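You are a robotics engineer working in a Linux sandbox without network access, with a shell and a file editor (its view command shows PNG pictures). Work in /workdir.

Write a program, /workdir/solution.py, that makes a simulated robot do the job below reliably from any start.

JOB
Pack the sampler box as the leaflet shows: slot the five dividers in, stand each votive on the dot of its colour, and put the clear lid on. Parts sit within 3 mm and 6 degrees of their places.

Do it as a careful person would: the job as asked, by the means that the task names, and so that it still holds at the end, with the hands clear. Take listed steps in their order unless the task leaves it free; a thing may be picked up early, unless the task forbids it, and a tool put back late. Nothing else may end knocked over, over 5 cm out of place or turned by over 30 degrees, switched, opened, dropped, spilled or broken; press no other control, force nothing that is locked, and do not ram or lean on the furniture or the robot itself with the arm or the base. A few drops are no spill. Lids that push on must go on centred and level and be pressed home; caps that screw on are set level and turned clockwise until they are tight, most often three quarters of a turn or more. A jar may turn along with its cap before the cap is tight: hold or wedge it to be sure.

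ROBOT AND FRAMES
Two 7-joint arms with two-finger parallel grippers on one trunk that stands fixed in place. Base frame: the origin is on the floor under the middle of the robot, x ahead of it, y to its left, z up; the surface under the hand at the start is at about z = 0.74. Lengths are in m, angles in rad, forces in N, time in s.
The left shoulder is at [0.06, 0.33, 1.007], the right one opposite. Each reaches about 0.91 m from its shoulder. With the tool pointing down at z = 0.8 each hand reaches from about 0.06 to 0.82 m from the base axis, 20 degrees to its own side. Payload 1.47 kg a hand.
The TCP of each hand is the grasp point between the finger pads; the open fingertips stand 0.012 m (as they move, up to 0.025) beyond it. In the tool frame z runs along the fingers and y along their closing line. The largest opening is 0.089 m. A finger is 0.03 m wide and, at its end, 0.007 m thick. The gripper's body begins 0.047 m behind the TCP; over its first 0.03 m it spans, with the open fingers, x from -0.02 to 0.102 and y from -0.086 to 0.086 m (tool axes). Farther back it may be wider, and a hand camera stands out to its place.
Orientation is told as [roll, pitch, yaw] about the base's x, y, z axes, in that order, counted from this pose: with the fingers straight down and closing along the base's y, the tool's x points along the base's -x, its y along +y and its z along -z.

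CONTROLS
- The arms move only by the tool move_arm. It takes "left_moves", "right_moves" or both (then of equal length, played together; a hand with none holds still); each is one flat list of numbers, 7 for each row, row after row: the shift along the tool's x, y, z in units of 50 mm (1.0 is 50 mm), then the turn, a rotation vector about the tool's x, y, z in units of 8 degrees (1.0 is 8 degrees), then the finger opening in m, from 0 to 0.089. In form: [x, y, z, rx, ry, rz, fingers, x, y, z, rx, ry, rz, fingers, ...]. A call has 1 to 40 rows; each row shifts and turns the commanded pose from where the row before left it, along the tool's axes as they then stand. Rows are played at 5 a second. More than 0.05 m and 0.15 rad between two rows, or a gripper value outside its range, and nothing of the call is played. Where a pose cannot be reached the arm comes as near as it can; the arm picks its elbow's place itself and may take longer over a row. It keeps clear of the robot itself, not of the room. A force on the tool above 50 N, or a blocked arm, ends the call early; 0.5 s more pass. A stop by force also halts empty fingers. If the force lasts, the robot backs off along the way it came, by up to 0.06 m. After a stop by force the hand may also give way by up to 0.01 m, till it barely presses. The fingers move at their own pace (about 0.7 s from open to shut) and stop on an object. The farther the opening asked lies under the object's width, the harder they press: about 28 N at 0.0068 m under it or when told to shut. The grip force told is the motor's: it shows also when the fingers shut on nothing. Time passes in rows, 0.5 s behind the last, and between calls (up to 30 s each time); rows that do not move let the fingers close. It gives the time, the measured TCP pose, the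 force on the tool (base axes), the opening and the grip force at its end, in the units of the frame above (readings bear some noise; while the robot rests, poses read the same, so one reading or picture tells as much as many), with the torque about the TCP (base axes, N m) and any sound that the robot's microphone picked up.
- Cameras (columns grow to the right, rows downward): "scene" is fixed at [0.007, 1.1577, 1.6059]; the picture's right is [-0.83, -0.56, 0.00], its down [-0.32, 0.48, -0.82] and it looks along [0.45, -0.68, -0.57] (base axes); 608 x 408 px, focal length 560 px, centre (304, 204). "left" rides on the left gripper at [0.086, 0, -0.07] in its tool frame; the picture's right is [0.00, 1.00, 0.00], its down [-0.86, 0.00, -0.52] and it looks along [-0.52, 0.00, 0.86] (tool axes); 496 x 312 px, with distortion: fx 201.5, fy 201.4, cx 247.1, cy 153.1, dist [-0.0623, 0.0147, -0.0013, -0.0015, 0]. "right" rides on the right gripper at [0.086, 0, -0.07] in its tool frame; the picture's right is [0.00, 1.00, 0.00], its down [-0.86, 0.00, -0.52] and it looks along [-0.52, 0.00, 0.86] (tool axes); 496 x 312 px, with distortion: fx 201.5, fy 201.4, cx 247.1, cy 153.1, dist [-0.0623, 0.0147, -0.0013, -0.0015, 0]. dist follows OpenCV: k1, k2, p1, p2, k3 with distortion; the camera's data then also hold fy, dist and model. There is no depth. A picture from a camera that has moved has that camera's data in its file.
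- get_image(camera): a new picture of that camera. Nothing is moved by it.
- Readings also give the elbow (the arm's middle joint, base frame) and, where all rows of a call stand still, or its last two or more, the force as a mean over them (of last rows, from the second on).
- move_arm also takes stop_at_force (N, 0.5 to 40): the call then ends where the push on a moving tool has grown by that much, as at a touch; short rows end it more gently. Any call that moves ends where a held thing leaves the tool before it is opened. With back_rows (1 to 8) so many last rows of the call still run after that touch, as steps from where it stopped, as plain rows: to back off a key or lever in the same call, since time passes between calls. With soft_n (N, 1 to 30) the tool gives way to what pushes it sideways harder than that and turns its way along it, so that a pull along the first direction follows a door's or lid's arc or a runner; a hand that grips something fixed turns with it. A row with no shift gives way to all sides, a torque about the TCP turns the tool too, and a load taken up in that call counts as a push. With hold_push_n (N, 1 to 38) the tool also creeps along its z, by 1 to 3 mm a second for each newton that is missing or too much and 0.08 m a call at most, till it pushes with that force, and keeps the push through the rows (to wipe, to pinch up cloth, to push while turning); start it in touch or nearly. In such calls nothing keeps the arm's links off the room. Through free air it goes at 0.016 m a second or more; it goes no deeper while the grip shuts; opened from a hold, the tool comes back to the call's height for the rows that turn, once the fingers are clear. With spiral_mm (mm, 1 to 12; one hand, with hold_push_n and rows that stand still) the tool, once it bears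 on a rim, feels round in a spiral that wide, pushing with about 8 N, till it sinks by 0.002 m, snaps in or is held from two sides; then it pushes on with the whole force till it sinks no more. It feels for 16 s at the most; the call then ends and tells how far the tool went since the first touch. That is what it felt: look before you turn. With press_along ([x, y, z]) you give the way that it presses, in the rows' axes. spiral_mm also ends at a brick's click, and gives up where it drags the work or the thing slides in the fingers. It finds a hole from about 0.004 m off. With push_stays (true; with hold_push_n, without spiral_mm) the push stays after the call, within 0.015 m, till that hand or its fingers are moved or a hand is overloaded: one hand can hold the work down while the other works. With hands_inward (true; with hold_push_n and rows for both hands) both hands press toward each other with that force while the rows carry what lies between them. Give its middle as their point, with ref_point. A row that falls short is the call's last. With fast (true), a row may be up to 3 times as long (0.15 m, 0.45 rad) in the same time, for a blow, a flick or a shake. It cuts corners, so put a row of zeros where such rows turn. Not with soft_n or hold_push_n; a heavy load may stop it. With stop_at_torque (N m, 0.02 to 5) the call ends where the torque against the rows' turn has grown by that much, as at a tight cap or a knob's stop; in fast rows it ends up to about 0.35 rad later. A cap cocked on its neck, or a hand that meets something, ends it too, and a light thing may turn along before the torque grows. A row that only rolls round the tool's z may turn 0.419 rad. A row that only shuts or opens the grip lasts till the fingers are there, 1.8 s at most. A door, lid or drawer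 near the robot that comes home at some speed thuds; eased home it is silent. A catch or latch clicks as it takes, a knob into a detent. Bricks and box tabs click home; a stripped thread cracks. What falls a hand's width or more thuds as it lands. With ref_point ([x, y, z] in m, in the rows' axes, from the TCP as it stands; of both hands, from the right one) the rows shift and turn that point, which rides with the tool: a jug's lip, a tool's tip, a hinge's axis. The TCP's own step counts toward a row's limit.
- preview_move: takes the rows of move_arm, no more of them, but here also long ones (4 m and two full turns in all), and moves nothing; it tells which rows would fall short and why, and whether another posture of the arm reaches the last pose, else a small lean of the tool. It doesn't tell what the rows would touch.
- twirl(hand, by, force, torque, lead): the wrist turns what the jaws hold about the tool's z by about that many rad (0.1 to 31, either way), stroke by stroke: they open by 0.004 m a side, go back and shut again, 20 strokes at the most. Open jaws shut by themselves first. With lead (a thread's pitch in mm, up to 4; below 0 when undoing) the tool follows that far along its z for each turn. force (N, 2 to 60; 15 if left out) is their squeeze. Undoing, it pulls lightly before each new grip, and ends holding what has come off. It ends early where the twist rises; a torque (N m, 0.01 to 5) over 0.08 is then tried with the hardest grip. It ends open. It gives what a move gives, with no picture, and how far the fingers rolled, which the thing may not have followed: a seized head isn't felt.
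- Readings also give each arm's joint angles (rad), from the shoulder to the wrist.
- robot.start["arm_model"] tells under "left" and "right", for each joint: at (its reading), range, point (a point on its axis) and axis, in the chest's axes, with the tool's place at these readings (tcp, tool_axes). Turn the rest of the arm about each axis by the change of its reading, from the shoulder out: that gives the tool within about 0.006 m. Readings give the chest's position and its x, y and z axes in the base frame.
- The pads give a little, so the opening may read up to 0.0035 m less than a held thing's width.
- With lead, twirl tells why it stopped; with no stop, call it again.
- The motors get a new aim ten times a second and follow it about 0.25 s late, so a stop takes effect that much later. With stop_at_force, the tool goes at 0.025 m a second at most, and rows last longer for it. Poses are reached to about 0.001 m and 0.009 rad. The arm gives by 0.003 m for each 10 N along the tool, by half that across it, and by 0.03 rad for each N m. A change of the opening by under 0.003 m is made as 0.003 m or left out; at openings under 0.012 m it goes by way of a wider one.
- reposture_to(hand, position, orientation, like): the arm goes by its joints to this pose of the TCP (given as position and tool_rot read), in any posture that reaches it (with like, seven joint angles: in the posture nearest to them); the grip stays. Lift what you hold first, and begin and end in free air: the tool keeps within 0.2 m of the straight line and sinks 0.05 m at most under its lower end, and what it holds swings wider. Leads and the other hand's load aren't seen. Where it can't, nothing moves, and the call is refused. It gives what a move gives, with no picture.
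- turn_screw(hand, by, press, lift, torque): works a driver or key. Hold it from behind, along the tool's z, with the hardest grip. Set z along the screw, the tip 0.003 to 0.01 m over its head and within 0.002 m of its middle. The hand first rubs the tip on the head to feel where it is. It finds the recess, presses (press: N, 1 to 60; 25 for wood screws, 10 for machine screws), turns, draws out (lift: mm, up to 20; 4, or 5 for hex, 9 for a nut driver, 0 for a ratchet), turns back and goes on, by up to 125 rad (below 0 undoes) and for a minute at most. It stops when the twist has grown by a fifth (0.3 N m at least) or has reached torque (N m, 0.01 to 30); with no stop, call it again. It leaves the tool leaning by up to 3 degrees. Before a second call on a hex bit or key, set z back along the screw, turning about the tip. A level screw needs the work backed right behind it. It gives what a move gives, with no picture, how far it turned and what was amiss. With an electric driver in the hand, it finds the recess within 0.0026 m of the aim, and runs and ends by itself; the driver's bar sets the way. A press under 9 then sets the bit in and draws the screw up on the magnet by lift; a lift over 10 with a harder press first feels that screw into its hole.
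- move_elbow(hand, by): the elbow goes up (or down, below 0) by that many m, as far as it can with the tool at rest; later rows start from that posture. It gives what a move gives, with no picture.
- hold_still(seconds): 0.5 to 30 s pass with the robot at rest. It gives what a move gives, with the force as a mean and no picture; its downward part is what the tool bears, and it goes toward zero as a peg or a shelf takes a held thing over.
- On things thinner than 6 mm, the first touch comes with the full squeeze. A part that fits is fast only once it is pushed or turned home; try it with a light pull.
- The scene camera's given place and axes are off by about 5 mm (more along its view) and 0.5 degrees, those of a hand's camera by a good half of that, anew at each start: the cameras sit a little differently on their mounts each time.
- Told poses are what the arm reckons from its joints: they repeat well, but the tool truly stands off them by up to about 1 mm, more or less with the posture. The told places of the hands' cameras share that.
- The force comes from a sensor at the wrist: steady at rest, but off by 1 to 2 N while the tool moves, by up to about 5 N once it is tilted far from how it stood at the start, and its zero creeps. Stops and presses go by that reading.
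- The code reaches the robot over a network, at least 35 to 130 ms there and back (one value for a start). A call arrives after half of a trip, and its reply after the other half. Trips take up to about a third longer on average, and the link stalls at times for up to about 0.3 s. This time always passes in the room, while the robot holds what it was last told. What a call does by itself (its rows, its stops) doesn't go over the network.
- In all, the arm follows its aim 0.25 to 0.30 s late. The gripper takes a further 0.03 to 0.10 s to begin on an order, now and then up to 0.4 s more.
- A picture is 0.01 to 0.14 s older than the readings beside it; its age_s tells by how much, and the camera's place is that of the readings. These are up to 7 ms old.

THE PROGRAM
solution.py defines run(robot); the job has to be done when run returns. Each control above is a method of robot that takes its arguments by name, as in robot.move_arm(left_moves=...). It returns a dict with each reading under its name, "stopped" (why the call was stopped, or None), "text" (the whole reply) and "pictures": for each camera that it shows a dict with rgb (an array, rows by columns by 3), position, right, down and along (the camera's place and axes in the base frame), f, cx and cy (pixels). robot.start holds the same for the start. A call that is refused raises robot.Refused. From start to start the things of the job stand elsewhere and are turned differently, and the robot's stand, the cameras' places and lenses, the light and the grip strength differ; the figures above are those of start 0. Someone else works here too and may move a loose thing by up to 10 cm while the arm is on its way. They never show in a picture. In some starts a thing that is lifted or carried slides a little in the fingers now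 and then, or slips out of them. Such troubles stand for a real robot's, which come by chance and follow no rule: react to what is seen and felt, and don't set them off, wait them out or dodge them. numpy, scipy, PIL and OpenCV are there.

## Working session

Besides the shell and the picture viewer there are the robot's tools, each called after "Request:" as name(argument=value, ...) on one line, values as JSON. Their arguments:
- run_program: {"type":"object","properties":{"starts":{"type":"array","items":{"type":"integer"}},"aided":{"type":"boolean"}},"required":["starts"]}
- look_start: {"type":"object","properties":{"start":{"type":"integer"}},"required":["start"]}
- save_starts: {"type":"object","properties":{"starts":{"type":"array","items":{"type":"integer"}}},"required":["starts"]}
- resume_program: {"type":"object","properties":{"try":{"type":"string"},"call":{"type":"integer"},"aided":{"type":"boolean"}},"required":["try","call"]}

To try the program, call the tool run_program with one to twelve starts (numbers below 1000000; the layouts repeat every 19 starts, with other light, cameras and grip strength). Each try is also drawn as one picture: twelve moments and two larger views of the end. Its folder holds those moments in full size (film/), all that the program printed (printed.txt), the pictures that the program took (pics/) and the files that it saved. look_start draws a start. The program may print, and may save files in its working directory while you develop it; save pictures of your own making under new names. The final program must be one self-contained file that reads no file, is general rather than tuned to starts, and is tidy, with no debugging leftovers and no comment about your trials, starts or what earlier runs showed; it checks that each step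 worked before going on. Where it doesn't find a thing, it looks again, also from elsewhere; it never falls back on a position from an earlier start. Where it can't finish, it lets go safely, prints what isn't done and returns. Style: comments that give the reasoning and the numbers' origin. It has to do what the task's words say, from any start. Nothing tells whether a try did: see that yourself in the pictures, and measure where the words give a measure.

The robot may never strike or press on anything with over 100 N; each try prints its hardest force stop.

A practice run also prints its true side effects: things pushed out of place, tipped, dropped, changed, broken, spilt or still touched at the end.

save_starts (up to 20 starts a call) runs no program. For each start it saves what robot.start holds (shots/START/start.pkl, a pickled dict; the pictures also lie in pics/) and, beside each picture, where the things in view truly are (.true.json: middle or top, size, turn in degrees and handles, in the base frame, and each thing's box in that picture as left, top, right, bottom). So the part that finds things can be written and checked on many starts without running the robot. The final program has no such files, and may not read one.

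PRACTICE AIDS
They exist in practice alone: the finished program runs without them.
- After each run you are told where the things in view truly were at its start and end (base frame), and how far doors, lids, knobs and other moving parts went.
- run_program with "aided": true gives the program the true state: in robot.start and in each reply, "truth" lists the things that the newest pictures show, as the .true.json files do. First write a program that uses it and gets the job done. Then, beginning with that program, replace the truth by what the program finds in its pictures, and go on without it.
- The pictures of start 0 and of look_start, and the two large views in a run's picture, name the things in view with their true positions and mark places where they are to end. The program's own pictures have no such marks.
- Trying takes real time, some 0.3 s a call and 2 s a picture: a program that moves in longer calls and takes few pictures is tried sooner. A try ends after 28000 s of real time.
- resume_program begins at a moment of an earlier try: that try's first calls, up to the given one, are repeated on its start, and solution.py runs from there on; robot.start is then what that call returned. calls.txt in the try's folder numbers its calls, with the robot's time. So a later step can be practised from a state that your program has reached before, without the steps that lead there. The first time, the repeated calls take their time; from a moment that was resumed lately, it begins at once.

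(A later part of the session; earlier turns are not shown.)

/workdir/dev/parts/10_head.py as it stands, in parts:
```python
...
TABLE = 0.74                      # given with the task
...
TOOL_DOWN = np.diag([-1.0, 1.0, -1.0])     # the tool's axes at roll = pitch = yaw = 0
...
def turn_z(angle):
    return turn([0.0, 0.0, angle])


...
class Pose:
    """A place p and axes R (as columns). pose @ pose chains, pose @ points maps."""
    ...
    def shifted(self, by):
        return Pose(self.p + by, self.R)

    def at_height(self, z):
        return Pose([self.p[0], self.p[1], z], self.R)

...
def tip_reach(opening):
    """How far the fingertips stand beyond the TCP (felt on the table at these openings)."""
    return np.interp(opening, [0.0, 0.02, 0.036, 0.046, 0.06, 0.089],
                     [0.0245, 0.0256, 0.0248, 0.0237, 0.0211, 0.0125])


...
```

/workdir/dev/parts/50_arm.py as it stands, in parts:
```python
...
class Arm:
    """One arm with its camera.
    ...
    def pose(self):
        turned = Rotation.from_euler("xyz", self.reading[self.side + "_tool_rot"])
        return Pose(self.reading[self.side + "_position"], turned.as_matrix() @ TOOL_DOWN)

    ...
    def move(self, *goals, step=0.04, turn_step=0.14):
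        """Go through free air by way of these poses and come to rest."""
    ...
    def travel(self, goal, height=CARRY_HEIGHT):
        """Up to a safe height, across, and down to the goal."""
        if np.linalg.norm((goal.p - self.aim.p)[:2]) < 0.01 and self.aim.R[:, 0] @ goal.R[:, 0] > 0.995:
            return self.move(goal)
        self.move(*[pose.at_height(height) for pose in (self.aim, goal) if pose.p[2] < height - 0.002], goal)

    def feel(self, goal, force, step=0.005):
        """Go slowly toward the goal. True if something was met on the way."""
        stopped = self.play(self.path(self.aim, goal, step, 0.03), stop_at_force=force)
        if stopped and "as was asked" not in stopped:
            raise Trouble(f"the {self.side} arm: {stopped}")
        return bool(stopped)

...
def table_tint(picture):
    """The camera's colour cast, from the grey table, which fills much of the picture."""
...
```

```bash
cd /workdir; cat dev/parts/30_box.py dev/parts/50_arm.py
```

```text
# ------------------------------------------------------------------ seeing the box
def cell_point(box, index, z):
    return box @ np.r_[CELLS[index][0], z]


def slot_pose(box, index):
    """Where a divider belongs: the middle of its top edge, with x along it."""
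    middle, angle, _ = SLOTS[index]
    return box @ flat_pose(*middle, angle, FLOOR + DIVIDER_HIGH)


def box_edges(box, view, filled=()):
    """The rims of the free dots and the box's outline as this view sees it."""
    circle = ring(20) @ box.R.T
    edges = [Edges(cell_point(box, index, FLOOR) + DOT_RADIUS * circle,
                   np.cross(UP, circle), circle, colour)
             for index, (_, colour) in enumerate(CELLS) if index not in filled]
    eye = box.inverse() @ view.camera.p
    for axis, sign in itertools.product((0, 1), (-1, 1)):
        out, along = sign * np.eye(3)[axis], np.eye(3)[1 - axis]
        # Of the rim, the ledge and the foot, the outermost in the picture is the outline.
        half, z = max([(RIM_HALF, RIM), (BASE_HALF, LEDGE), (BASE_HALF, TABLE)],
                      key=lambda edge: (edge[0][axis] - eye @ out) / (eye[2] - edge[1]))
        middle, span = out * half[axis] + z * UP, along * (half[1 - axis] - 0.008)
        edges.append(Edges(box @ line_points(middle - span, middle + span, 24),
                           box.R @ along, box.R @ out, "brown"))
    return edges


def fit_box(views, box, filled=()):
    fit = Fit(views, lambda x, view: box_edges(flat_pose(*x), view, filled),
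              [*box.p[:2], box.yaw], [0.01, 0.01, 0.1])
    return flat_pose(*fit.x), fit


def search_box(view, filled=()):
    """The box's rough pose by its colour pattern (dots, or the tops of votives), or None."""
    chart = Chart([0.25, -0.45], [0.9, 0.45], 0.004)
    layers = {}
    for z in (FLOOR, FLOOR + VOTIVE_HIGH):
        pixels = view.project(chart.points(z))
        for colour in PAINTS:
            layers[colour, z] = cv2.blur(view.sample(view.masks[colour] * view.clear, pixels), (4, 4))
    brown = view.sample(view.masks["brown"], view.project(chart.points(RIM)))
    rim = block_corners([-0.05, -0.082], [0.05, 0.082]).tolist() + [[-0.108, 0], [0.108, 0]]
    best, box = 6.5, None         # of 10 coloured cells and 2 for the brown walls
    for yaw in np.arange(0, 2 * np.pi if filled else np.pi, np.radians(3)):
        axes = turn_z(yaw)[:2, :2]
        score = sum(chart.shifted(layers[colour, FLOOR + VOTIVE_HIGH * (index in filled)], axes @ xy)
                    for index, (xy, colour) in enumerate(CELLS) if colour != "white")
        score += sum(chart.shifted(brown, axes @ xy) for xy in rim) / 3
        if score.max() > best:
            best = score.max()
            box = flat_pose(*chart.xy[np.unravel_index(score.argmax(), score.shape)], yaw)
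    return box


def fit_mount(views, mount, box):
    """The camera's true place on the hand, from views of the empty box from several sides."""
    def model(x, view):
        view.camera = view.tool @ mount.nudged(x[3:])
        return box_edges(flat_pose(*x[:3]), view)

    # The task puts the mount's error at about 3 mm and 0.3 degrees.
    fit = Fit(views, model, [*box.p[:2], box.yaw, 0, 0, 0, 0, 0, 0],
              [0.01, 0.01, 0.1] + [0.003] * 3 + [0.005] * 3, (7, 5, 3, 2, 2))
    return mount.nudged(fit.x[3:]), flat_pose(*fit.x[:3]), fit


# ------------------------------------------------------------- seeing the dividers
NOTCH = 0.0056                    # width of a notch's or a groove's funnel at its mouth


def divider_edges(pose, length):
    """The edges of a divider's bright top face; pose is its middle, x along, z up."""
    cuts = [-PITCH, 0.0, PITCH] if length == LONG else []
    stops = [-length / 2] + [c + side * NOTCH / 2 for c in cuts for side in (-1, 1)] + [length / 2]
    points, along, outward = [], [], []
    x_axis, y_axis = np.eye(3)[:2]
    for start, end in zip(stops[::2], stops[1::2]):
        for side in (-1, 1):
            y = side * DIVIDER_THICK / 2
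            count = int((end - start) / 0.004)
            points += list(line_points([start + 0.002, y, 0], [end - 0.002, y, 0], count))
            along += [x_axis] * count
            outward += [side * y_axis] * count
            x = end if side > 0 else start
            points += list(line_points([x, -0.0007, 0], [x, 0.0007, 0], 4))
            along += [y_axis] * 4
            outward += [side * x_axis] * 4
    return [Edges(pose @ points, along @ pose.R.T, outward @ pose.R.T, brighter=True)]


def fit_divider(views, pose, length, spread, reaches=(4, 3, 2, 2)):
    fit = Fit(views, lambda x, view: divider_edges(pose.nudged(x), length),
              np.zeros(6), spread, reaches)
    return pose.nudged(fit.x), fit


def card_ridge(view, points, across):
    """How much whiter (0 to 1) the points are than the ground 4 mm to either side."""
    pixels = [view.project(points + side * 0.004 * across) for side in (0, -1, 1)]
    middle, left, right = (np.log(view.sample(view.balanced[..., 2].copy(), p) + 0.05) for p in pixels)
    pale = view.sample(view.saturation, pixels[0]) < 0.27
    return np.clip((middle - np.maximum(left, right)) / 0.15, 0, 1) * pale * view.sees(pixels[0])


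def search_dividers(view, near, z=BOARD + DIVIDER_HIGH):
    """Rough (pose, length) of the standing dividers whose top edge at height z is in view."""
    step, found = 0.0015, []
    a, b = np.meshgrid(*[np.arange(-0.24, 0.24, step)] * 2, indexing="ij")
    grid = np.dstack([a, b, np.zeros_like(a)])
    for yaw in np.arange(0, np.pi, np.radians(1.5)):
        frame = flat_pose(near[0], near[1], yaw, z)
        ridge = card_ridge(view, frame @ grid, frame.R[:, 1]).astype(np.float32)
        ridge = ndimage.maximum_filter1d(ridge, 2, axis=1)
        total = ndimage.uniform_filter1d(ridge, round(SHORT / step), axis=0, mode="constant")
        peaks = (total > 0.6) & (total == ndimage.maximum_filter(total, (61, 9)))
        found += [(total[i, j], frame @ Pose(grid[i, j] - [0, step / 2, 0])) for i, j in np.argwhere(peaks)]
    dividers = []
    for _, pose in sorted(found, key=lambda item: -item[0]):
        if any(np.all(np.abs(other.inverse() @ pose.p)[:2] < [0.12, 0.012]) for other, _ in dividers):
            continue
        # Lay both lengths along the line: the right one covers the ridge and no more.
        pose, _ = fit_divider([view], pose, SHORT, [1e-6, 0.002, 1e-6, 1e-6, 1e-6, 0.02], (2, 2))
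        run = np.arange(-0.16, 0.16, 0.001)
        ridge = card_ridge(view, pose @ np.outer(run, [1, 0, 0]), pose.R[:, 1]) - 0.4
        cover = {length: np.convolve(ridge, np.ones(round(length / 0.001)), "same") for length in (SHORT, LONG)}
        length = max(cover, key=lambda key: cover[key].max())
        dividers.append((pose @ Pose([run[cover[length].argmax()], 0, 0]), length))
    return dividers


# -------------------------------------------------------------------------- motion
# From the arm's model: the wrist's middle lies 0.247 m behind the TCP and 0.076 m to
# the side, and at most 0.649 m from the shoulder. The last 15 mm are left unused,
# since an arm that is almost straight is slow and coarse.
WRIST_BACK, WRIST_SIDE, ARM_SPAN = 0.247, 0.076, 0.634
# The last joint ends at 3.05 rad, and beyond 2.45 rad the arm swings its elbow out
# to spare it, which could bring the forearm to the wall beside the table.
MOST_TWIST = 2.45
CARRY_HEIGHT = TABLE + 0.135      # of the TCP: a held votive then clears the others' wicks


class Arm:
    """One arm with its camera.

    The tool's orientation is planned as a lean from the vertical and a twist about
    it. Twist 0 has the camera on the side away from the shoulder, which is the middle
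    of the last joint's range; paths never twist through the half turn.
    """

    def __init__(self, robot, side, tint):
        self.robot, self.side, self.tint = robot, side, tint
        start = robot.start
        model = start["arm_model"][side]
        chest = Pose(start["chest position"], np.array(start["chest axes"]).T)
        self.shoulder = chest @ model["point"][0]
        self.last_joint_sense = -np.sign(np.dot(model["axis"][6], model["tool_axes"][2]))
        self.reading = start
        self.aim = self.pose          # the commanded pose, from which rows count
        self.opening = WIDE_OPEN
        self.told_mount = self.pose.inverse() @ camera_pose(start["pictures"][side])
        self.mount = self.told_mount

    @property
    def pose(self):
        turned = Rotation.from_euler("xyz", self.reading[self.side + "_tool_rot"])
        return Pose(self.reading[self.side + "_position"], turned.as_matrix() @ TOOL_DOWN)

    @property
    def width(self):
        return self.reading[self.side + "_grip_width"]

    def bearing(self, point):
        return np.arctan2(point[1] - self.shoulder[1], point[0] - self.shoulder[0])

    def posed(self, point, twist=0.0, lean=0.0):
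        """The tool at a point with this twist, leaning away from the shoulder."""
        bearing = self.bearing(point)
        return Pose(point, turn(lean * heading(bearing - np.pi / 2))
                    @ turn_z(bearing + np.pi + twist) @ TOOL_DOWN)

    def twist_and_lean(self, pose):
        lean = turn_between(-UP, pose.R[:, 2])
        twist = wrap(Pose(R=lean.T @ pose.R).yaw - self.bearing(pose.p - WRIST_BACK * pose.R[:, 2]))
        return twist, Rotation.from_matrix(lean).as_rotvec()

    def stretch(self, pose):
        along = pose.R[:, 2]
        flange = pose.p - WRIST_BACK * along - self.shoulder
        return np.linalg.norm(flange - WRIST_SIDE * unit(flange - along * (flange @ along)))

    def reaches(self, pose):
        return (0.25 < self.stretch(pose) < ARM_SPAN
                and abs(self.twist_and_lean(pose)[0]) < MOST_TWIST)

    def path(self, start, goal, step, turn_step):
        """Poses along a straight line, with the twist kept within the last joint's range."""
        (twist0, lean0), (twist1, lean1) = self.twist_and_lean(start), self.twist_and_lean(goal)
        joint = self.last_joint_sense * self.reading[self.side + "_joint angles"][6]
        if start is self.aim:
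            twist0 = joint + wrap(twist0 - joint)
        yaw0, yaw1 = (Pose(R=turn(-lean) @ pose.R).yaw for pose, lean in ((start, lean0), (goal, lean1)))
        swing = twist1 - twist0 + wrap(yaw1 - yaw0 - twist1 + twist0)
        size = max(np.linalg.norm(goal.p - start.p) / step,
                   (abs(swing) + np.linalg.norm(lean1 - lean0)) / turn_step)
        # Starting and ending at half speed keeps the load from jerking in the fingers.
        pace = np.r_[0.5, np.ones(int(size)), 0.5] if size > 0.5 else np.ones(1)
        return [Pose(start.p + share * (goal.p - start.p),
                     turn(lean0 + share * (lean1 - lean0)) @ turn_z(yaw0 + share * swing)
                     @ turn_z(np.pi) @ TOOL_DOWN)
                for share in np.cumsum(pace) / pace.sum()]

    def play(self, poses, **options):
        """Send the poses as rows. Gives the reason if the call was stopped."""
        for first in range(0, len(poses), 40):
            rows = []
            for pose in poses[first:first + 40]:
                step = self.aim.step_to(pose)
                rows += [*step[:3] / 0.05, *step[3:] / np.radians(8), self.opening]
                self.aim = pose
            self.reading = self.robot.move_arm(**{self.side + "_moves": [float(v) for v in rows]}, **options)
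            miss = self.aim.step_to(self.pose)
            if (self.reading["stopped"] or np.linalg.norm(miss[:3]) > 0.004
                    or np.linalg.norm(miss[3:]) > 0.03):
                self.aim = self.pose  # as the robot itself does after a stop
                return self.reading["stopped"] or "fell short"
            # The pose is reached in steps of 1 mm, so only part of a miss is a true offset.
            self.aim = self.aim.nudged(0.3 * miss)
        return None

    def move(self, *goals, step=0.04, turn_step=0.14):
        """Go through free air by way of these poses and come to rest."""
        poses = [self.aim]
        for goal in goals:
            poses += self.path(poses[-1], goal, step, turn_step)
        stopped = self.play(poses[1:] + poses[-1:])
        if stopped:
            raise Trouble(f"the {self.side} arm: {stopped}")

    def travel(self, goal, height=CARRY_HEIGHT):
        """Up to a safe height, across, and down to the goal."""
        if np.linalg.norm((goal.p - self.aim.p)[:2]) < 0.01 and self.aim.R[:, 0] @ goal.R[:, 0] > 0.995:
            return self.move(goal)
        self.move(*[pose.at_height(height) for pose in (self.aim, goal) if pose.p[2] < height - 0.002], goal)

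    def feel(self, goal, force, step=0.005):
        """Go slowly toward the goal. True if something was met on the way."""
        stopped = self.play(self.path(self.aim, goal, step, 0.03), stop_at_force=force)
        if stopped and "as was asked" not in stopped:
            raise Trouble(f"the {self.side} arm: {stopped}")
        return bool(stopped)

    def grip(self, opening):
        self.opening = opening
        self.play([self.aim] * 2)
        return self.width

    def look(self):
        picture = self.robot.get_image(camera=self.side)["pictures"][self.side]
        tool = camera_pose(picture) @ self.told_mount.inverse()
        return View(picture, tool, self.mount, self.width, self.tint)

    def viewpoint(self, target, distance, twist, lean=0.0, slant=0.35):
        """A pose that shows the target, slant rad from the tool's z toward the fingers.

        The fingers hide what lies beyond 0.65 rad. The tool leans more if it has to.
        """
        for extra in np.arange(0, 0.9, 0.05):
            axes = self.posed(target, twist, lean + extra).R
            ray = axes @ [-np.sin(slant), 0, np.cos(slant)]
            pose = Pose(target - distance * ray - axes @ self.mount.p, axes)
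            if pose.p[2] < CARRY_HEIGHT:
                pose = pose.shifted(ray * (CARRY_HEIGHT - pose.p[2]) / ray[2])
            if self.reaches(pose):
                return pose
        return None


def table_tint(picture):
    """The camera's colour cast, from the grey table, which fills much of the picture."""
    pixels = np.asarray(picture["rgb"], float)[:200].reshape(-1, 3)
    brightest, darkest = pixels.max(1), pixels.min(1)
    grey = np.median(pixels[(darkest > 0.75 * brightest) & (brightest > 90) & (brightest < 245)], axis=0)
    return grey / grey.mean()
```

```bash
cd /workdir; cat dev/exp1.py dev/dbg.py dev/util.py dev/build.sh dev/tile.py
```

```text
def run(robot):
    L,A=[Arm(robot,s,table_tint(robot.start['pictures'][s])) for s in ('left','right')]
    L.move(L.posed([0.33,0.45,1.0],-1.5,0))
    A.move(A.viewpoint(np.array([0.58,-0.03,FLOOR]),0.33,0,0.3))
    views=[A.look()]; box=search_box(views[0]); print(P(box))
    for tw,d in [(-1.9,0.24),(-0.7,0.2),(0.7,0.26),(2.2,0.22)]:
        A.move(A.viewpoint(box@[0,0,FLOOR],d,tw)); views.append(A.look())
    A.mount,box,fit=fit_mount(views,A.mount,box); print('mount',np.round(fit.x[3:]*1e3,2),P(box),F(fit))
    for v in views: b,f=fit_box([v],box); print(P(b),F(f))
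    near=box.p+[0,-0.27,BOARD]
    A.move(A.viewpoint(near,0.28,np.pi/2)); v=A.look()
    divs=search_dividers(v,near)
    for p,l in divs: print(l,P(p))
    offs=[(0,0,0),(0.001,0,0),(0,0.001,0),(0,-0.0015,0),(0,0,0.015)]
    for k,(mid,ang,length) in enumerate(SLOTS):
        i=[i for i,d in enumerate(divs) if d[1]==length][0]; d,_=divs.pop(i)
        HOLD=Pose([0,0,tip_reach(0.003)-0.017],turn([np.pi,0,0]))
        def grasp_for(d):
            c=[d@Pose(R=turn_z(a))@HOLD.inverse() for a in (0,np.pi)]
            return min(c,key=lambda g:abs(A.twist_and_lean(g)[0]-0.3))
        g=grasp_for(d); A.opening=0.018
        A.travel(g.shifted([0,0,0.055])@Pose([0.02,0,0])); v=A.look()
        d,f=fit_divider([v],d,length,[0.003,0.003,1e-4,1e-6,1e-6,0.03]); print('rack',P(d),F(f))
        g=grasp_for(d); A.move(g.shifted([0,0,0.025])); print(A.feel(g,4)); print('w',A.grip(0.0))
        v=A.look(); h,f=fit_divider([v],v.tool@HOLD,length,[0.003,0.001,0.0005,1e-6,0.005,0.01]); print('held',P(v.tool.inverse()@h),F(f))
        A.move(A.aim.shifted([0,0,0.02]),step=0.01)
        g=grasp_for(slot_pose(box,k)); A.travel(g.shifted([0,0,0.036]))
        for it in range(2):
            v=A.look(); box,f=fit_box([v],box); print('box',P(box),F(f))
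            h,f=fit_divider([v],v.tool@HOLD,length,[0.003,0.001,0.0005,1e-6,0.005,0.01]); held=v.tool.inverse()@h; print('held',P(held),F(f))
            s=slot_pose(box,k)
            if s.R[:,0]@h.R[:,0]<0: s=s@Pose(R=turn_z(np.pi))
            print('rel',P(s.inverse()@h))
            g=s@flat_pose(*offs[k])@held.inverse()
            if it==0: A.move(g.shifted([0,0,0.033]))
        print('touch',A.feel(g.shifted([0,0,-0.003]),4,0.003), 'rel',P(s.inverse()@A.pose@held))
        A.look()
        A.grip(0.016); A.move(A.aim.shifted([0,0,0.07])); v=A.look()
        box,f=fit_box([v],box); print('box',P(box),F(f))
        d,f=fit_divider([v],slot_pose(box,k),length,[0.002,0.002,0.002,1e-6,0.02,0.02]); print('seat',P(slot_pose(box,k).inverse()@d),F(f))
    A.opening=0.089
    A.travel(A.viewpoint(box@[0,0,FLOOR],0.22,1.0)); A.look()


# ---- DEBUG
import pickle as _pk, time as _time
_LOG=[]
_look=Arm.look
def _dlook(self):
    v=_look(self)
    import inspect
    tag='/'.join(f.function for f in inspect.stack()[1:4])
    _LOG.append(dict(tag=tag,side=self.side,rgb=v.rgb.astype(np.uint8),tool=(v.tool.p,v.tool.R),mount=(self.mount.p,self.mount.R),width=self.width,tint=self.tint,t=self.reading['time_s'],truth=self.reading.get('truth')))
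    print('  [pic %d %s %s t=%.0f]'%(len(_LOG)-1,self.side,tag,self.reading['time_s']))
    return v
Arm.look=_dlook
_play=Arm.play
def _dplay(self,poses,**o):
    s=_play(self,poses,**o); r=self.reading
    m=poses[-1].step_to(self.pose)
    print('  mv %s n=%d t=%.1f p=%s miss=%s %s F=%s w=%.4f q=%s %s %s'%(self.side[0],len(poses),r['time_s'],np.round(self.pose.p*1e3,1).tolist(),np.round(m[:3]*1e3,1).tolist(),np.round(np.degrees(m[3:]),1).tolist(),r[self.side+'_force'],self.width,np.round(r[self.side+'_joint angles'],1).tolist(),(s or '')[:110],[l for l in r['text'].split('\n') if 'sound' in l or 'heard' in l] or ''))
    return s
Arm.play=_dplay
def P(pose): return '(%.1f %.1f %.1f | %.2f %.2f %.2f)'%(*pose.p*1e3,*np.degrees(Rotation.from_matrix(pose.R).as_euler('xyz')))
def F(fit): return 'sup %.2f n %d doubt %s'%(fit.support,fit.count,np.round(fit.doubt*1e3,2).tolist())
_run=run
def run(robot):
    t=_time.process_time()
    try: _run(robot)
    finally:
        _pk.dump(_LOG,open('log.pkl','wb')); print('cpu',_time.process_time()-t)
import sys,glob,pickle,json; sys.path.insert(0,'/workdir/dev')
from lib import *
from tile import tile
np.set_printoptions(suppress=True,linewidth=200,precision=4)
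CAM=dict(f=201.5,fy=201.4,cx=247.1,cy=153.1,dist=[-0.0623,0.0147,-0.0013,-0.0015,0])
def rundir(run): return sorted(glob.glob(f'/workdir/runs/{run}*'))[0]
def load(run): return pickle.load(open(rundir(run)+'/log.pkl','rb'))
def mk(l,mount=None): return View(dict(CAM,rgb=l['rgb']),Pose(*l['tool']),Pose(*l['mount']) if mount is None else mount,l['width'],l['tint'])
def P(pose): return '(%.1f %.1f %.1f | %.2f %.2f %.2f)'%(*pose.p*1e3,*np.degrees(Rotation.from_matrix(pose.R).as_euler('xyz')))
def F(fit): return 'sup %.2f n %d doubt %s'%(fit.support,fit.count,np.round(fit.doubt*1e3,2).tolist())
def bgr(v,s=1): return cv2.resize(np.clip(v.rgb,0,255).astype(np.uint8)[...,::-1],None,fx=s,fy=s,interpolation=cv2.INTER_CUBIC)
def dots(im,v,pts,s,col=(0,0,255),r=1):
    for u in v.project(np.asarray(pts).reshape(-1,3)): cv2.circle(im,tuple(np.clip(np.round((u+.5)*s-.5),-999,9999).astype(int).tolist()),r,col,-1)
    return im
def ortho(v,frame,w,h,res):
    a,b=np.meshgrid((np.arange(int(w/res))+.5)*res-w/2,(np.arange(int(h/res))+.5)*res-h/2)
    return np.clip(v.sample(v.rgb,v.project(frame@np.dstack([a,-b,0*a])),cv2.INTER_CUBIC),0,255).astype(np.uint8)[...,::-1].copy()
NOM=Pose([0.0863,0,-0.0698],Rotation.from_euler('zyx',[90,-31.15,0],degrees=True).as_matrix())
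def old(l,m):
    cam=camera_pose(l['pic']); return View(l['pic'],cam@NOM.inverse(),NOM.nudged(m),0.089,np.ones(3))
#!/bin/bash
# usage: build.sh [extra files...]  (parts + extras -> solution.py)
cd /workdir; cat dev/parts/*.py "$@" > solution.py; cat dev/parts/*.py > dev/lib.py; python3 -m py_compile solution.py
import sys,cv2,numpy as np
def tile(ims,cols,scale,out,labels=None):
    ims=[cv2.resize(i,None,fx=scale,fy=scale,interpolation=cv2.INTER_CUBIC) for i in ims]
    h=max(i.shape[0] for i in ims); w=max(i.shape[1] for i in ims)
    ims=[cv2.copyMakeBorder(i,0,h-i.shape[0],0,w-i.shape[1],cv2.BORDER_CONSTANT) for i in ims]
    if labels:
        for i,l in zip(ims,labels): cv2.putText(i,str(l),(4,16),0,0.55,(0,0,255),2)
    while len(ims)%cols: ims.append(np.zeros_like(ims[0]))
    cv2.imwrite(out,np.vstack([np.hstack(ims[i:i+cols]) for i in range(0,len(ims),cols)]))
if __name__=='__main__':
    out,cols,scale=sys.argv[1],int(sys.argv[2]),float(sys.argv[3])
    tile([cv2.imread(f) for f in sys.argv[4:]],cols,scale,out,[f.split('/')[-1][:-4] for f in sys.argv[4:]])
```

```bash
cd /workdir; cat runs/007_start0/printed.txt | cut -c1-260; ls runs/007_start0 runs/007_start0/film; cat shots/0/pics/*scene.true.json | head -c 2500
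```

```text
  mv l n=17 t=4.1 p=[330.1, 450.3, 999.8] miss=[-0.2, -0.2, 0.2] [-0.1, 0.1, -0.1] F=[0.0, -0.1, 0.1] w=0.0888 q=[0.5, -0.8, -0.7, 2.5, -0.5, 1.4, -1.0]  
  mv r n=23 t=9.2 p=[540.6, -51.5, 982.9] miss=[0.3, -0.5, 0.4] [0.1, -0.1, -0.2] F=[0.2, 0.0, -0.2] w=0.0888 q=[0.5, 0.1, -0.0, 2.0, 0.0, 0.8, -0.0]  
  [pic 0 right run/run/<module> t=9]
(574.0 98.0 0.0 | 0.00 0.00 96.00)
  mv r n=17 t=13.7 p=[572.6, 102.3, 901.7] miss=[-0.5, 0.4, -0.3] [-0.1, 0.1, -0.0] F=[0.1, 0.0, -0.2] w=0.0888 q=[0.8, 0.8, -0.2, 1.1, 0.1, 1.3, 1.8]  
  [pic 1 right run/run/<module> t=14]
  mv r n=11 t=16.7 p=[560.8, 98.9, 875.8] miss=[0.5, -0.2, -0.8] [0.1, -0.0, -0.1] F=[0.1, -0.1, 0.4] w=0.0888 q=[0.7, 0.7, 0.0, 1.2, -0.0, 1.2, 0.7]  
  [pic 2 right run/run/<module> t=17]
  mv r n=12 t=19.7 p=[573.8, 100.9, 920.8] miss=[-0.0, -0.1, -0.6] [0.0, 0.1, -0.2] F=[-0.2, -0.1, -0.1] w=0.0888 q=[0.5, 0.8, 0.3, 1.0, -0.2, 1.3, -0.6]  
  [pic 3 right run/run/<module> t=20]
  mv r n=13 t=23.0 p=[583.8, 94.7, 882.9] miss=[0.6, -0.2, -0.2] [-0.1, 0.0, -0.2] F=[0.3, 0.0, 0.1] w=0.0888 q=[0.4, 0.9, 0.5, 1.1, -0.4, 1.3, -2.0]  
  [pic 4 right run/run/<module> t=23]
mount [ 0.71 -0.58 -1.99 -3.94  3.57  3.18] (574.4 95.0 0.0 | 0.00 0.00 96.53) sup 0.96 n 1551 doubt [0.02, 0.02, 0.7, 0.11, 0.13, 0.04, 0.53, 0.51, 0.57]
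(574.4 95.0 0.0 | 0.00 0.00 96.53) sup 0.91 n 295 doubt [0.05, 0.05, 0.7]
(574.5 94.8 0.0 | 0.00 0.00 96.56) sup 0.97 n 308 doubt [0.03, 0.04, 0.5]
(574.4 95.0 0.0 | 0.00 0.00 96.51) sup 0.96 n 311 doubt [0.03, 0.03, 0.46]
(574.3 94.9 0.0 | 0.00 0.00 96.55) sup 0.98 n 320 doubt [0.04, 0.04, 0.57]
(574.5 95.1 0.0 | 0.00 0.00 96.53) sup 0.98 n 318 doubt [0.03, 0.03, 0.48]
  mv r n=10 t=26.9 p=[570.2, -167.3, 939.8] miss=[0.4, -0.5, -0.2] [-0.1, -0.1, 0.0] F=[-0.1, -0.3, -0.2] w=0.0888 q=[-0.0, 0.3, 0.4, 1.8, -0.1, 1.1, -1.5]  
  [pic 5 right run/run/<module> t=27]
0.162 (556.6 -172.0 776.0 | -0.00 -0.00 89.94)
0.162 (525.8 -172.0 776.0 | 0.00 -0.00 90.06)
0.214 (618.3 -170.5 776.0 | -0.00 0.00 90.05)
0.162 (495.0 -170.0 776.0 | 0.00 0.00 90.04)
0.214 (587.5 -171.4 776.0 | -0.00 0.00 90.07)
  mv r n=7 t=34.9 p=[618.0, -150.5, 838.5] miss=[0.0, -0.3, 0.2] [0.0, 0.1, -0.1] F=[0.1, -0.3, 0.0] w=0.0175 q=[0.1, 0.5, 0.3, 1.7, -0.2, 0.9, -1.1]  
  [pic 6 right run/run/<module> t=35]
rack (619.2 -171.7 775.9 | -0.00 -0.00 90.00) sup 0.97 n 124 doubt [0.11, 0.04, 0.09, 0.0, 0.0, 0.57]
  mv r n=3 t=36.2 p=[621.4, -165.3, 818.1] miss=[6.4, 2.2, -9.5] [-1.1, 0.6, -0.6] F=[-2.8, 4.3, 13.5] w=0.0173 q=[0.0, 0.6, 0.3, 1.7, -0.2, 0.8, -1.2] fell short 
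cpu 8.300751876
Traceback (most recent call last):
  File "solution.py", line 705, in run
    try: _run(robot)
         ~~~~^^^^^^^
  File "solution.py", line 660, in run
    g=grasp_for(d); A.move(g.shifted([0,0,0.025])); print(A.feel(g,4)); print('w',A.grip(0.0))
                    ~~~~~~^^^^^^^^^^^^^^^^^^^^^^^^
  File "solution.py", line 588, in move
    raise Trouble(f"the {self.side} arm: {stopped}")
<run_path>.Trouble: the right arm: fell short
runs/007_start0:
calls.txt
film
film.png
log.pkl
pics
printed.txt
solution.py

runs/007_start0/film:
00_0s.png
01_0s.png
02_9s.png
03_9s.png
04_17s.png
05_17s.png
06_23s.png
07_23s.png
08_35s.png
09_35s.png
10_36s.png
11_36s.png
{"time_s": 0.0, "things": [{"name": "sampler box", "centre": [0.575, 0.094, 0.757], "size": [0.232, 0.18, 0.035], "yaw": -83.0, "tilt": 0, "foot_top_z": [0.74, 0.775], "box": [298, 176, 396, 249]}, {"name": "long divider", "centre": [0.619, -0.173, 0.762], "size": [0.214, 0.003, 0.028], "yaw": -90.0, "tilt": 0, "foot_top_z": [0.748, 0.776], "box": [362, 152, 385, 180]}, {"name": "long divider", "centre": [0.588, -0.173, 0.762], "size": [0.214, 0.003, 0.028], "yaw": -90.0, "tilt": 0, "foot_top_z": [0.748, 0.776], "box": [372, 145, 406, 183]}, {"name": "short divider", "centre": [0.557, -0.173, 0.762], "size": [0.162, 0.003, 0.028], "yaw": -90.0, "tilt": 0, "foot_top_z": [0.748, 0.776], "box": [386, 151, 411, 182]}, {"name": "short divider", "centre": [0.526, -0.173, 0.762], "size": [0.162, 0.003, 0.028], "yaw": -90.0, "tilt": 0, "foot_top_z": [0.748, 0.776], "box": [396, 153, 421, 186]}, {"name": "short divider", "centre": [0.495, -0.173, 0.762], "size": [0.162, 0.003, 0.028], "yaw": -90.0, "tilt": 0, "foot_top_z": [0.748, 0.776], "box": [406, 156, 431, 189]}, {"name": "votive", "centre": [0.577, 0.42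, 0.773], "size": [0.038, 0.038, 0.05], "yaw": -90.0, "tilt": 0, "foot_top_z": [0.748, 0.798], "box": [266, 260, 283, 287]}, {"name": "votive", "centre": [0.644, 0.286, 0.773], "size": [0.038, 0.038, 0.05], "yaw": -90.0, "tilt": 0, "foot_top_z": [0.748, 0.798], "box": [277, 220, 292, 245]}, {"name": "votive", "centre": [0.51, 0.353, 0.773], "size": [0.038, 0.038, 0.05], "yaw": -90.0, "tilt": 0, "foot_top_z": [0.748, 0.798], "box": [308, 255, 325, 282]}, {"name": "votive", "centre": [0.644, 0.42, 0.773], "size": [0.038, 0.038, 0.05], "yaw": -90.0, "tilt": 0, "foot_top_z": [0.748, 0.798], "box": [242, 249, 259, 276]}, {"name": "votive", "centre": [0.742, 0.265, 0.773], "size": [0.038, 0.038, 0.05], "yaw": -10.0, "tilt": 0, "foot_top_z": [0.748, 0.798], "box": [250, 203, 265, 227]}, {"name": "votive", "centre": [0.577, 0.353, 0.773], "size": [0.038, 0.038, 0.05], "yaw": -90.0, "tilt": 0, "foot_top_z": [0.748, 0.798], "box": [283, 244, 300, 271]}, {"name": "votive", "centre": [0.806, 0.451, 0.765], "size": [0.038, 0.038, 0.05], "yaw": 96.0, "tilt": 0, "foot_top_z": [0.74, 0.79], "box": [179, 235, 197, 260]}, {"name": "votive", "centre": [0.51, 0.286, 0.773], "size": [0.038, 0.038, 0.05], "yaw": -90.0, "tilt": 0, "foot_top_z": [0.748, 0.798], "box": [324, 239, 340, 265]}, {"name": "votive", "centre": [0.644, 0.353, 0.773], "size": [0.038, 0.038, 0.05], "yaw": -90.0,
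```

View /workdir/start0/pics/000_scene.png

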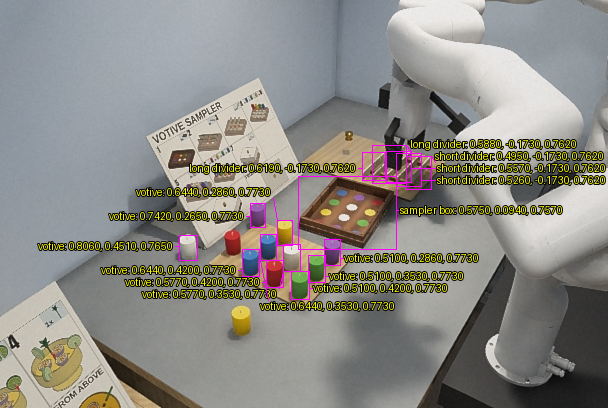

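```bash
cd /workdir; cat > dev/exp2.py <<'E'
def run(robot):
    L,A=[Arm(robot,s,table_tint(robot.start['pictures'][s])) for s in ('left','right')]
    for name,yaw,op in (('closing',np.pi,0.018),('closing',np.pi,0.044),('side',1.5*np.pi,0.044)):
        R=turn_z(yaw)@TOOL_DOWN
        L.opening=op
        y=0.80
        L.travel(Pose([0.40,y,0.85],R))
        for depth in (0.002,0.006,0.012,0.018,0.025,0.035,0.045,0.055):
            z=TABLE+tip_reach(op)-depth
            L.move(Pose([0.40,y,L.aim.p[2]],R)); 
            if L.feel(Pose([0.40,y,z],R),4,0.01): print('RES hit going down'); break
            t=L.feel(Pose([0.40,y-0.07,z],R),2,0.0012)
            robot.hold_still(seconds=0.5)
            print('RES',name,op,depth,t,np.round(L.pose.p*1e3,1),L.reading['left_force'],L.reading['left_wrist_torque'],L.width)
            y=L.pose.p[1]+0.014
        L.move(L.aim.shifted([0,0.02,0]))
        L.move(L.aim.at_height(0.85))
E
dev/build.sh dev/exp2.py dev/dbg.py
```

```text
(no output)
```

Request:
run_program(starts=[0], aided=true)

```text
start 0: the program ran to its end; ended at 189 s after 105 calls; force stops 0; side effects: none; picture: runs/008_start0/film.png
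truly, at the start (base frame, m): sampler box middle [0.575, 0.094, 0.757], turned -83.0 degrees; long divider middle [0.619, -0.173, 0.762], turned -90.0 degrees; long divider middle [0.588, -0.173, 0.762], turned -90.0 degrees; short divider middle [0.557, -0.173, 0.762], turned -90.0 degrees; short divider middle [0.526, -0.173, 0.762], turned -90.0 degrees; short divider middle [0.495, -0.173, 0.762], turned -90.0 degrees; votive middle [0.577, 0.42, 0.773], turned -90.0 degrees; votive middle [0.644, 0.286, 0.773], turned -90.0 degrees; votive middle [0.51, 0.353, 0.773], turned -90.0 degrees; votive middle [0.644, 0.42, 0.773], turned -90.0 degrees; votive middle [0.742, 0.265, 0.773], turned -10.0 degrees; votive middle [0.577, 0.353, 0.773], turned -90.0 degrees; votive middle [0.806, 0.451, 0.765], turned 96.0 degrees; votive middle [0.51, 0.286, 0.773], turned -90.0 degrees; votive middle [0.644, 0.353, 0.773], turned -90.0 degrees; votive middle [0.51, 0.42, 0.773], turned -90.0 degrees
truly, at the end (base frame, m): sampler box middle [0.575, 0.094, 0.757], turned -83.0 degrees; long divider middle [0.619, -0.173, 0.762], turned -90.0 degrees; long divider middle [0.588, -0.173, 0.762], turned -90.0 degrees; short divider middle [0.557, -0.173, 0.762], turned -90.0 degrees; short divider middle [0.526, -0.173, 0.762], turned -90.0 degrees; short divider middle [0.495, -0.173, 0.762], turned -90.0 degrees; votive middle [0.577, 0.42, 0.773], turned -90.0 degrees; votive middle [0.644, 0.286, 0.773], turned -90.0 degrees; votive middle [0.51, 0.353, 0.773], turned -90.0 degrees; votive middle [0.644, 0.42, 0.773], turned -90.0 degrees; votive middle [0.742, 0.265, 0.773], turned -10.0 degrees; votive middle [0.577, 0.353, 0.773], turned -90.0 degrees; votive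 middle [0.806, 0.451, 0.765], turned 96.0 degrees; votive middle [0.51, 0.286, 0.773], turned -90.0 degrees; votive middle [0.644, 0.353, 0.773], turned -90.0 degrees; votive middle [0.51, 0.42, 0.773], turned -90.0 degrees
 14 (left hand): the force on the tool changed by as much as was asked; the commanded pose now l 
RES side 0.044 0.025 True [400.  762.  738.8] [0.2, 0.4, 0.1] [0.02, 0.0, 0.02] 0.0437
  mv l n=2 t=167.3 p=[400.2, 776.4, 738.7] miss=[0.4, 0.2, 0.1] [0.3, -0.0, -0.3] F=[0.0, -0.1, 0.2] w=0.0437 q=[1.6, -0.8, -2.4, 1.8, -0.7, 0.8, 1.1]  
  mv l n=2 t=168.2 p=[400.3, 774.9, 728.3] miss=[-1.1, 0.3, 0.6] [0.3, -0.0, -0.3] F=[-0.2, -0.1, 0.1] w=0.0437 q=[1.6, -0.8, -2.4, 1.8, -0.7, 0.8, 1.1]  
  mv l n=60 t=171.7 p=[400.6, 761.9, 728.9] miss=[55.9, 0.6, 0.0] [0.3, -0.0, -0.3] F=[-0.2, 0.4, 0.0] w=0.0437 q=[1.6, -0.8, -2.4, 1.9, -0.7, 0.8, 1.2] stopped in row 14 (left hand): the force on the tool changed by as much as was asked; the commanded pose now l 
RES side 0.044 0.035 True [400.6 761.9 728.9] [-0.2, 0.4, 0.0] [-0.02, -0.02, -0.01] 0.0437
  mv l n=2 t=173.7 p=[399.9, 776.4, 729.3] miss=[0.5, -0.1, -0.4] [-0.4, -0.2, 0.2] F=[-0.3, -0.3, 0.0] w=0.0437 q=[1.6, -0.8, -2.4, 1.8, -0.7, 0.8, 1.1]  
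  mv l n=3 t=174.8 p=[399.7, 775.8, 718.7] miss=[-0.1, -0.3, 0.2] [-0.4, -0.1, 0.2] F=[-0.2, 0.0, 0.1] w=0.0437 q=[1.6, -0.8, -2.4, 1.8, -0.8, 0.8, 1.1]  
  mv l n=60 t=178.3 p=[399.5, 762.9, 718.8] miss=[57.0, -0.5, 0.1] [-0.4, -0.1, 0.2] F=[-0.1, 0.3, 0.2] w=0.0437 q=[1.6, -0.8, -2.4, 1.9, -0.8, 0.8, 1.1] stopped in row 14 (left hand): the force on the tool changed by as much as was asked; the commanded pose now l 
RES side 0.044 0.045 True [399.5 762.9 718.8] [-0.1, 0.3, 0.2] [-0.01, 0.0, 0.01] 0.0437
  mv l n=2 t=180.3 p=[400.4, 776.9, 719.4] miss=[0.0, 0.4, -0.6] [0.3, 0.0, 0.2] F=[-0.1, -0.2, 0.0] w=0.0437 q=[1.6, -0.9, -2.4, 1.8, -0.8, 0.8, 1.1]  
  mv l n=3 t=181.4 p=[399.9, 777.1, 709.1] miss=[0.2, -0.1, -0.2] [0.3, 0.0, 0.2] F=[-0.2, -0.1, 0.1] w=0.0437 q=[1.6, -0.9, -2.5, 1.8, -0.8, 0.8, 1.1]  
  mv l n=60 t=185.0 p=[400.1, 762.8, 709.0] miss=[55.9, 0.1, -0.1] [0.3, 0.0, 0.2] F=[-0.4, 0.3, -0.1] w=0.0437 q=[1.6, -0.8, -2.4, 1.8, -0.8, 0.8, 1.2] stopped in row 15 (left hand): the force on the tool changed by as much as was asked; the commanded pose now l 
RES side 0.044 0.055 True [400.1 762.8 709. ] [-0.4, 0.3, -0.1] [0.01, -0.02, 0.0] 0.0437
  mv l n=3 t=187.2 p=[400.4, 782.8, 708.8] miss=[0.0, 0.3, 0.2] [0.0, 0.0, -0.0] F=[0.0, -0.2, 0.2] w=0.0437 q=[1.6, -0.9, -2.5, 1.8, -0.8, 0.8, 1.1]  
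  mv l n=6 t=189.0 p=[399.4, 782.2, 850.3] miss=[-0.6, -0.8, -0.3] [0.0, 0.0, -0.0] F=[0.0, 0.1, 0.1] w=0.0437 q=[1.5, -0.6, -2.3, 1.8, -0.6, 1.0, 1.0]  
cpu 0.796328903
```

```bash
cd /workdir; grep RES runs/008_start0/printed.txt
```

```text
RES closing 0.018 0.002 True [400.5 762.5 764.4] [0.0, 1.2, 0.3] [0.0, 0.0, -0.02] 0.0173
RES closing 0.018 0.006 True [399.4 762.3 759.3] [-0.2, 1.5, -0.1] [0.06, 0.0, -0.03] 0.0173
RES closing 0.018 0.012 True [400.1 769.9 753.4] [-0.1, 1.0, 0.1] [0.0, -0.01, 0.0] 0.0175
RES closing 0.018 0.018 True [399.7 769.8 747.8] [0.1, 0.6, -0.3] [0.03, 0.01, 0.0] 0.0175
RES closing 0.018 0.025 True [400.1 769.7 740.7] [-0.3, 0.7, 0.0] [0.0, -0.01, 0.0] 0.0175
RES closing 0.018 0.035 True [399.7 769.9 730.3] [-0.1, 0.7, -0.1] [-0.02, -0.01, 0.0] 0.0175
RES closing 0.018 0.045 True [400.1 773.6 721.8] [-0.6, 0.5, 0.8] [-0.07, -0.05, -0.02] 0.0175
RES closing 0.018 0.055 True [399.7 784.4 710.6] [0.0, 0.2, 0.8] [-0.03, 0.01, -0.01] 0.0175
RES closing 0.044 0.002 True [400.6 775.9 762.1] [-0.1, 1.3, 0.1] [0.02, -0.02, 0.01] 0.0432
RES closing 0.044 0.006 True [400.  775.8 758.6] [0.2, 1.1, -0.1] [0.01, 0.0, -0.01] 0.0437
RES closing 0.044 0.012 True [399.8 782.8 752.3] [-0.2, 0.8, -0.2] [0.02, -0.04, 0.0] 0.0437
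RES closing 0.044 0.018 True [400.2 782.7 745.4] [-0.3, 0.4, 0.0] [0.02, -0.02, -0.01] 0.0437
RES closing 0.044 0.025 True [399.8 782.9 738.9] [0.2, 0.8, -0.3] [-0.01, 0.01, 0.01] 0.0437
RES closing 0.044 0.035 True [399.7 782.7 728.8] [-0.1, 0.5, 0.0] [0.03, -0.01, -0.01] 0.0437
RES closing 0.044 0.045 True [400.  787.2 719.6] [-0.5, 0.3, 2.2] [-0.08, -0.02, -0.02] 0.0437
RES closing 0.044 0.055 True [400.5 797.9 708.5] [-0.1, -0.2, 0.2] [0.03, -0.01, 0.0] 0.0437
RES side 0.044 0.002 True [399.4 762.  761.9] [0.2, 0.2, 0.1] [-0.01, 0.03, 0.0] 0.0437
RES side 0.044 0.006 True [400.7 761.9 757.6] [0.0, 0.5, 0.0] [-0.01, -0.01, 0.02] 0.0437
RES side 0.044 0.012 True [399.5 761.9 752. ] [0.2, 0.4, -0.1] [0.01, 0.03, -0.01] 0.0437
RES side 0.044 0.018 True [400.2 762.2 746. ] [-0.1, 0.4, -0.3] [0.03, -0.01, 0.02] 0.0437
RES side 0.044 0.025 True [400.  762.  738.8] [0.2, 0.4, 0.1] [0.02, 0.0, 0.02] 0.0437
RES side 0.044 0.035 True [400.6 761.9 728.9] [-0.2, 0.4, 0.0] [-0.02, -0.02, -0.01] 0.0437
RES side 0.044 0.045 True [399.5 762.9 718.8] [-0.1, 0.3, 0.2] [-0.01, 0.0, 0.01] 0.0437
RES side 0.044 0.055 True [400.1 762.8 709. ] [-0.4, 0.3, -0.1] [0.01, -0.02, 0.0] 0.0437
```

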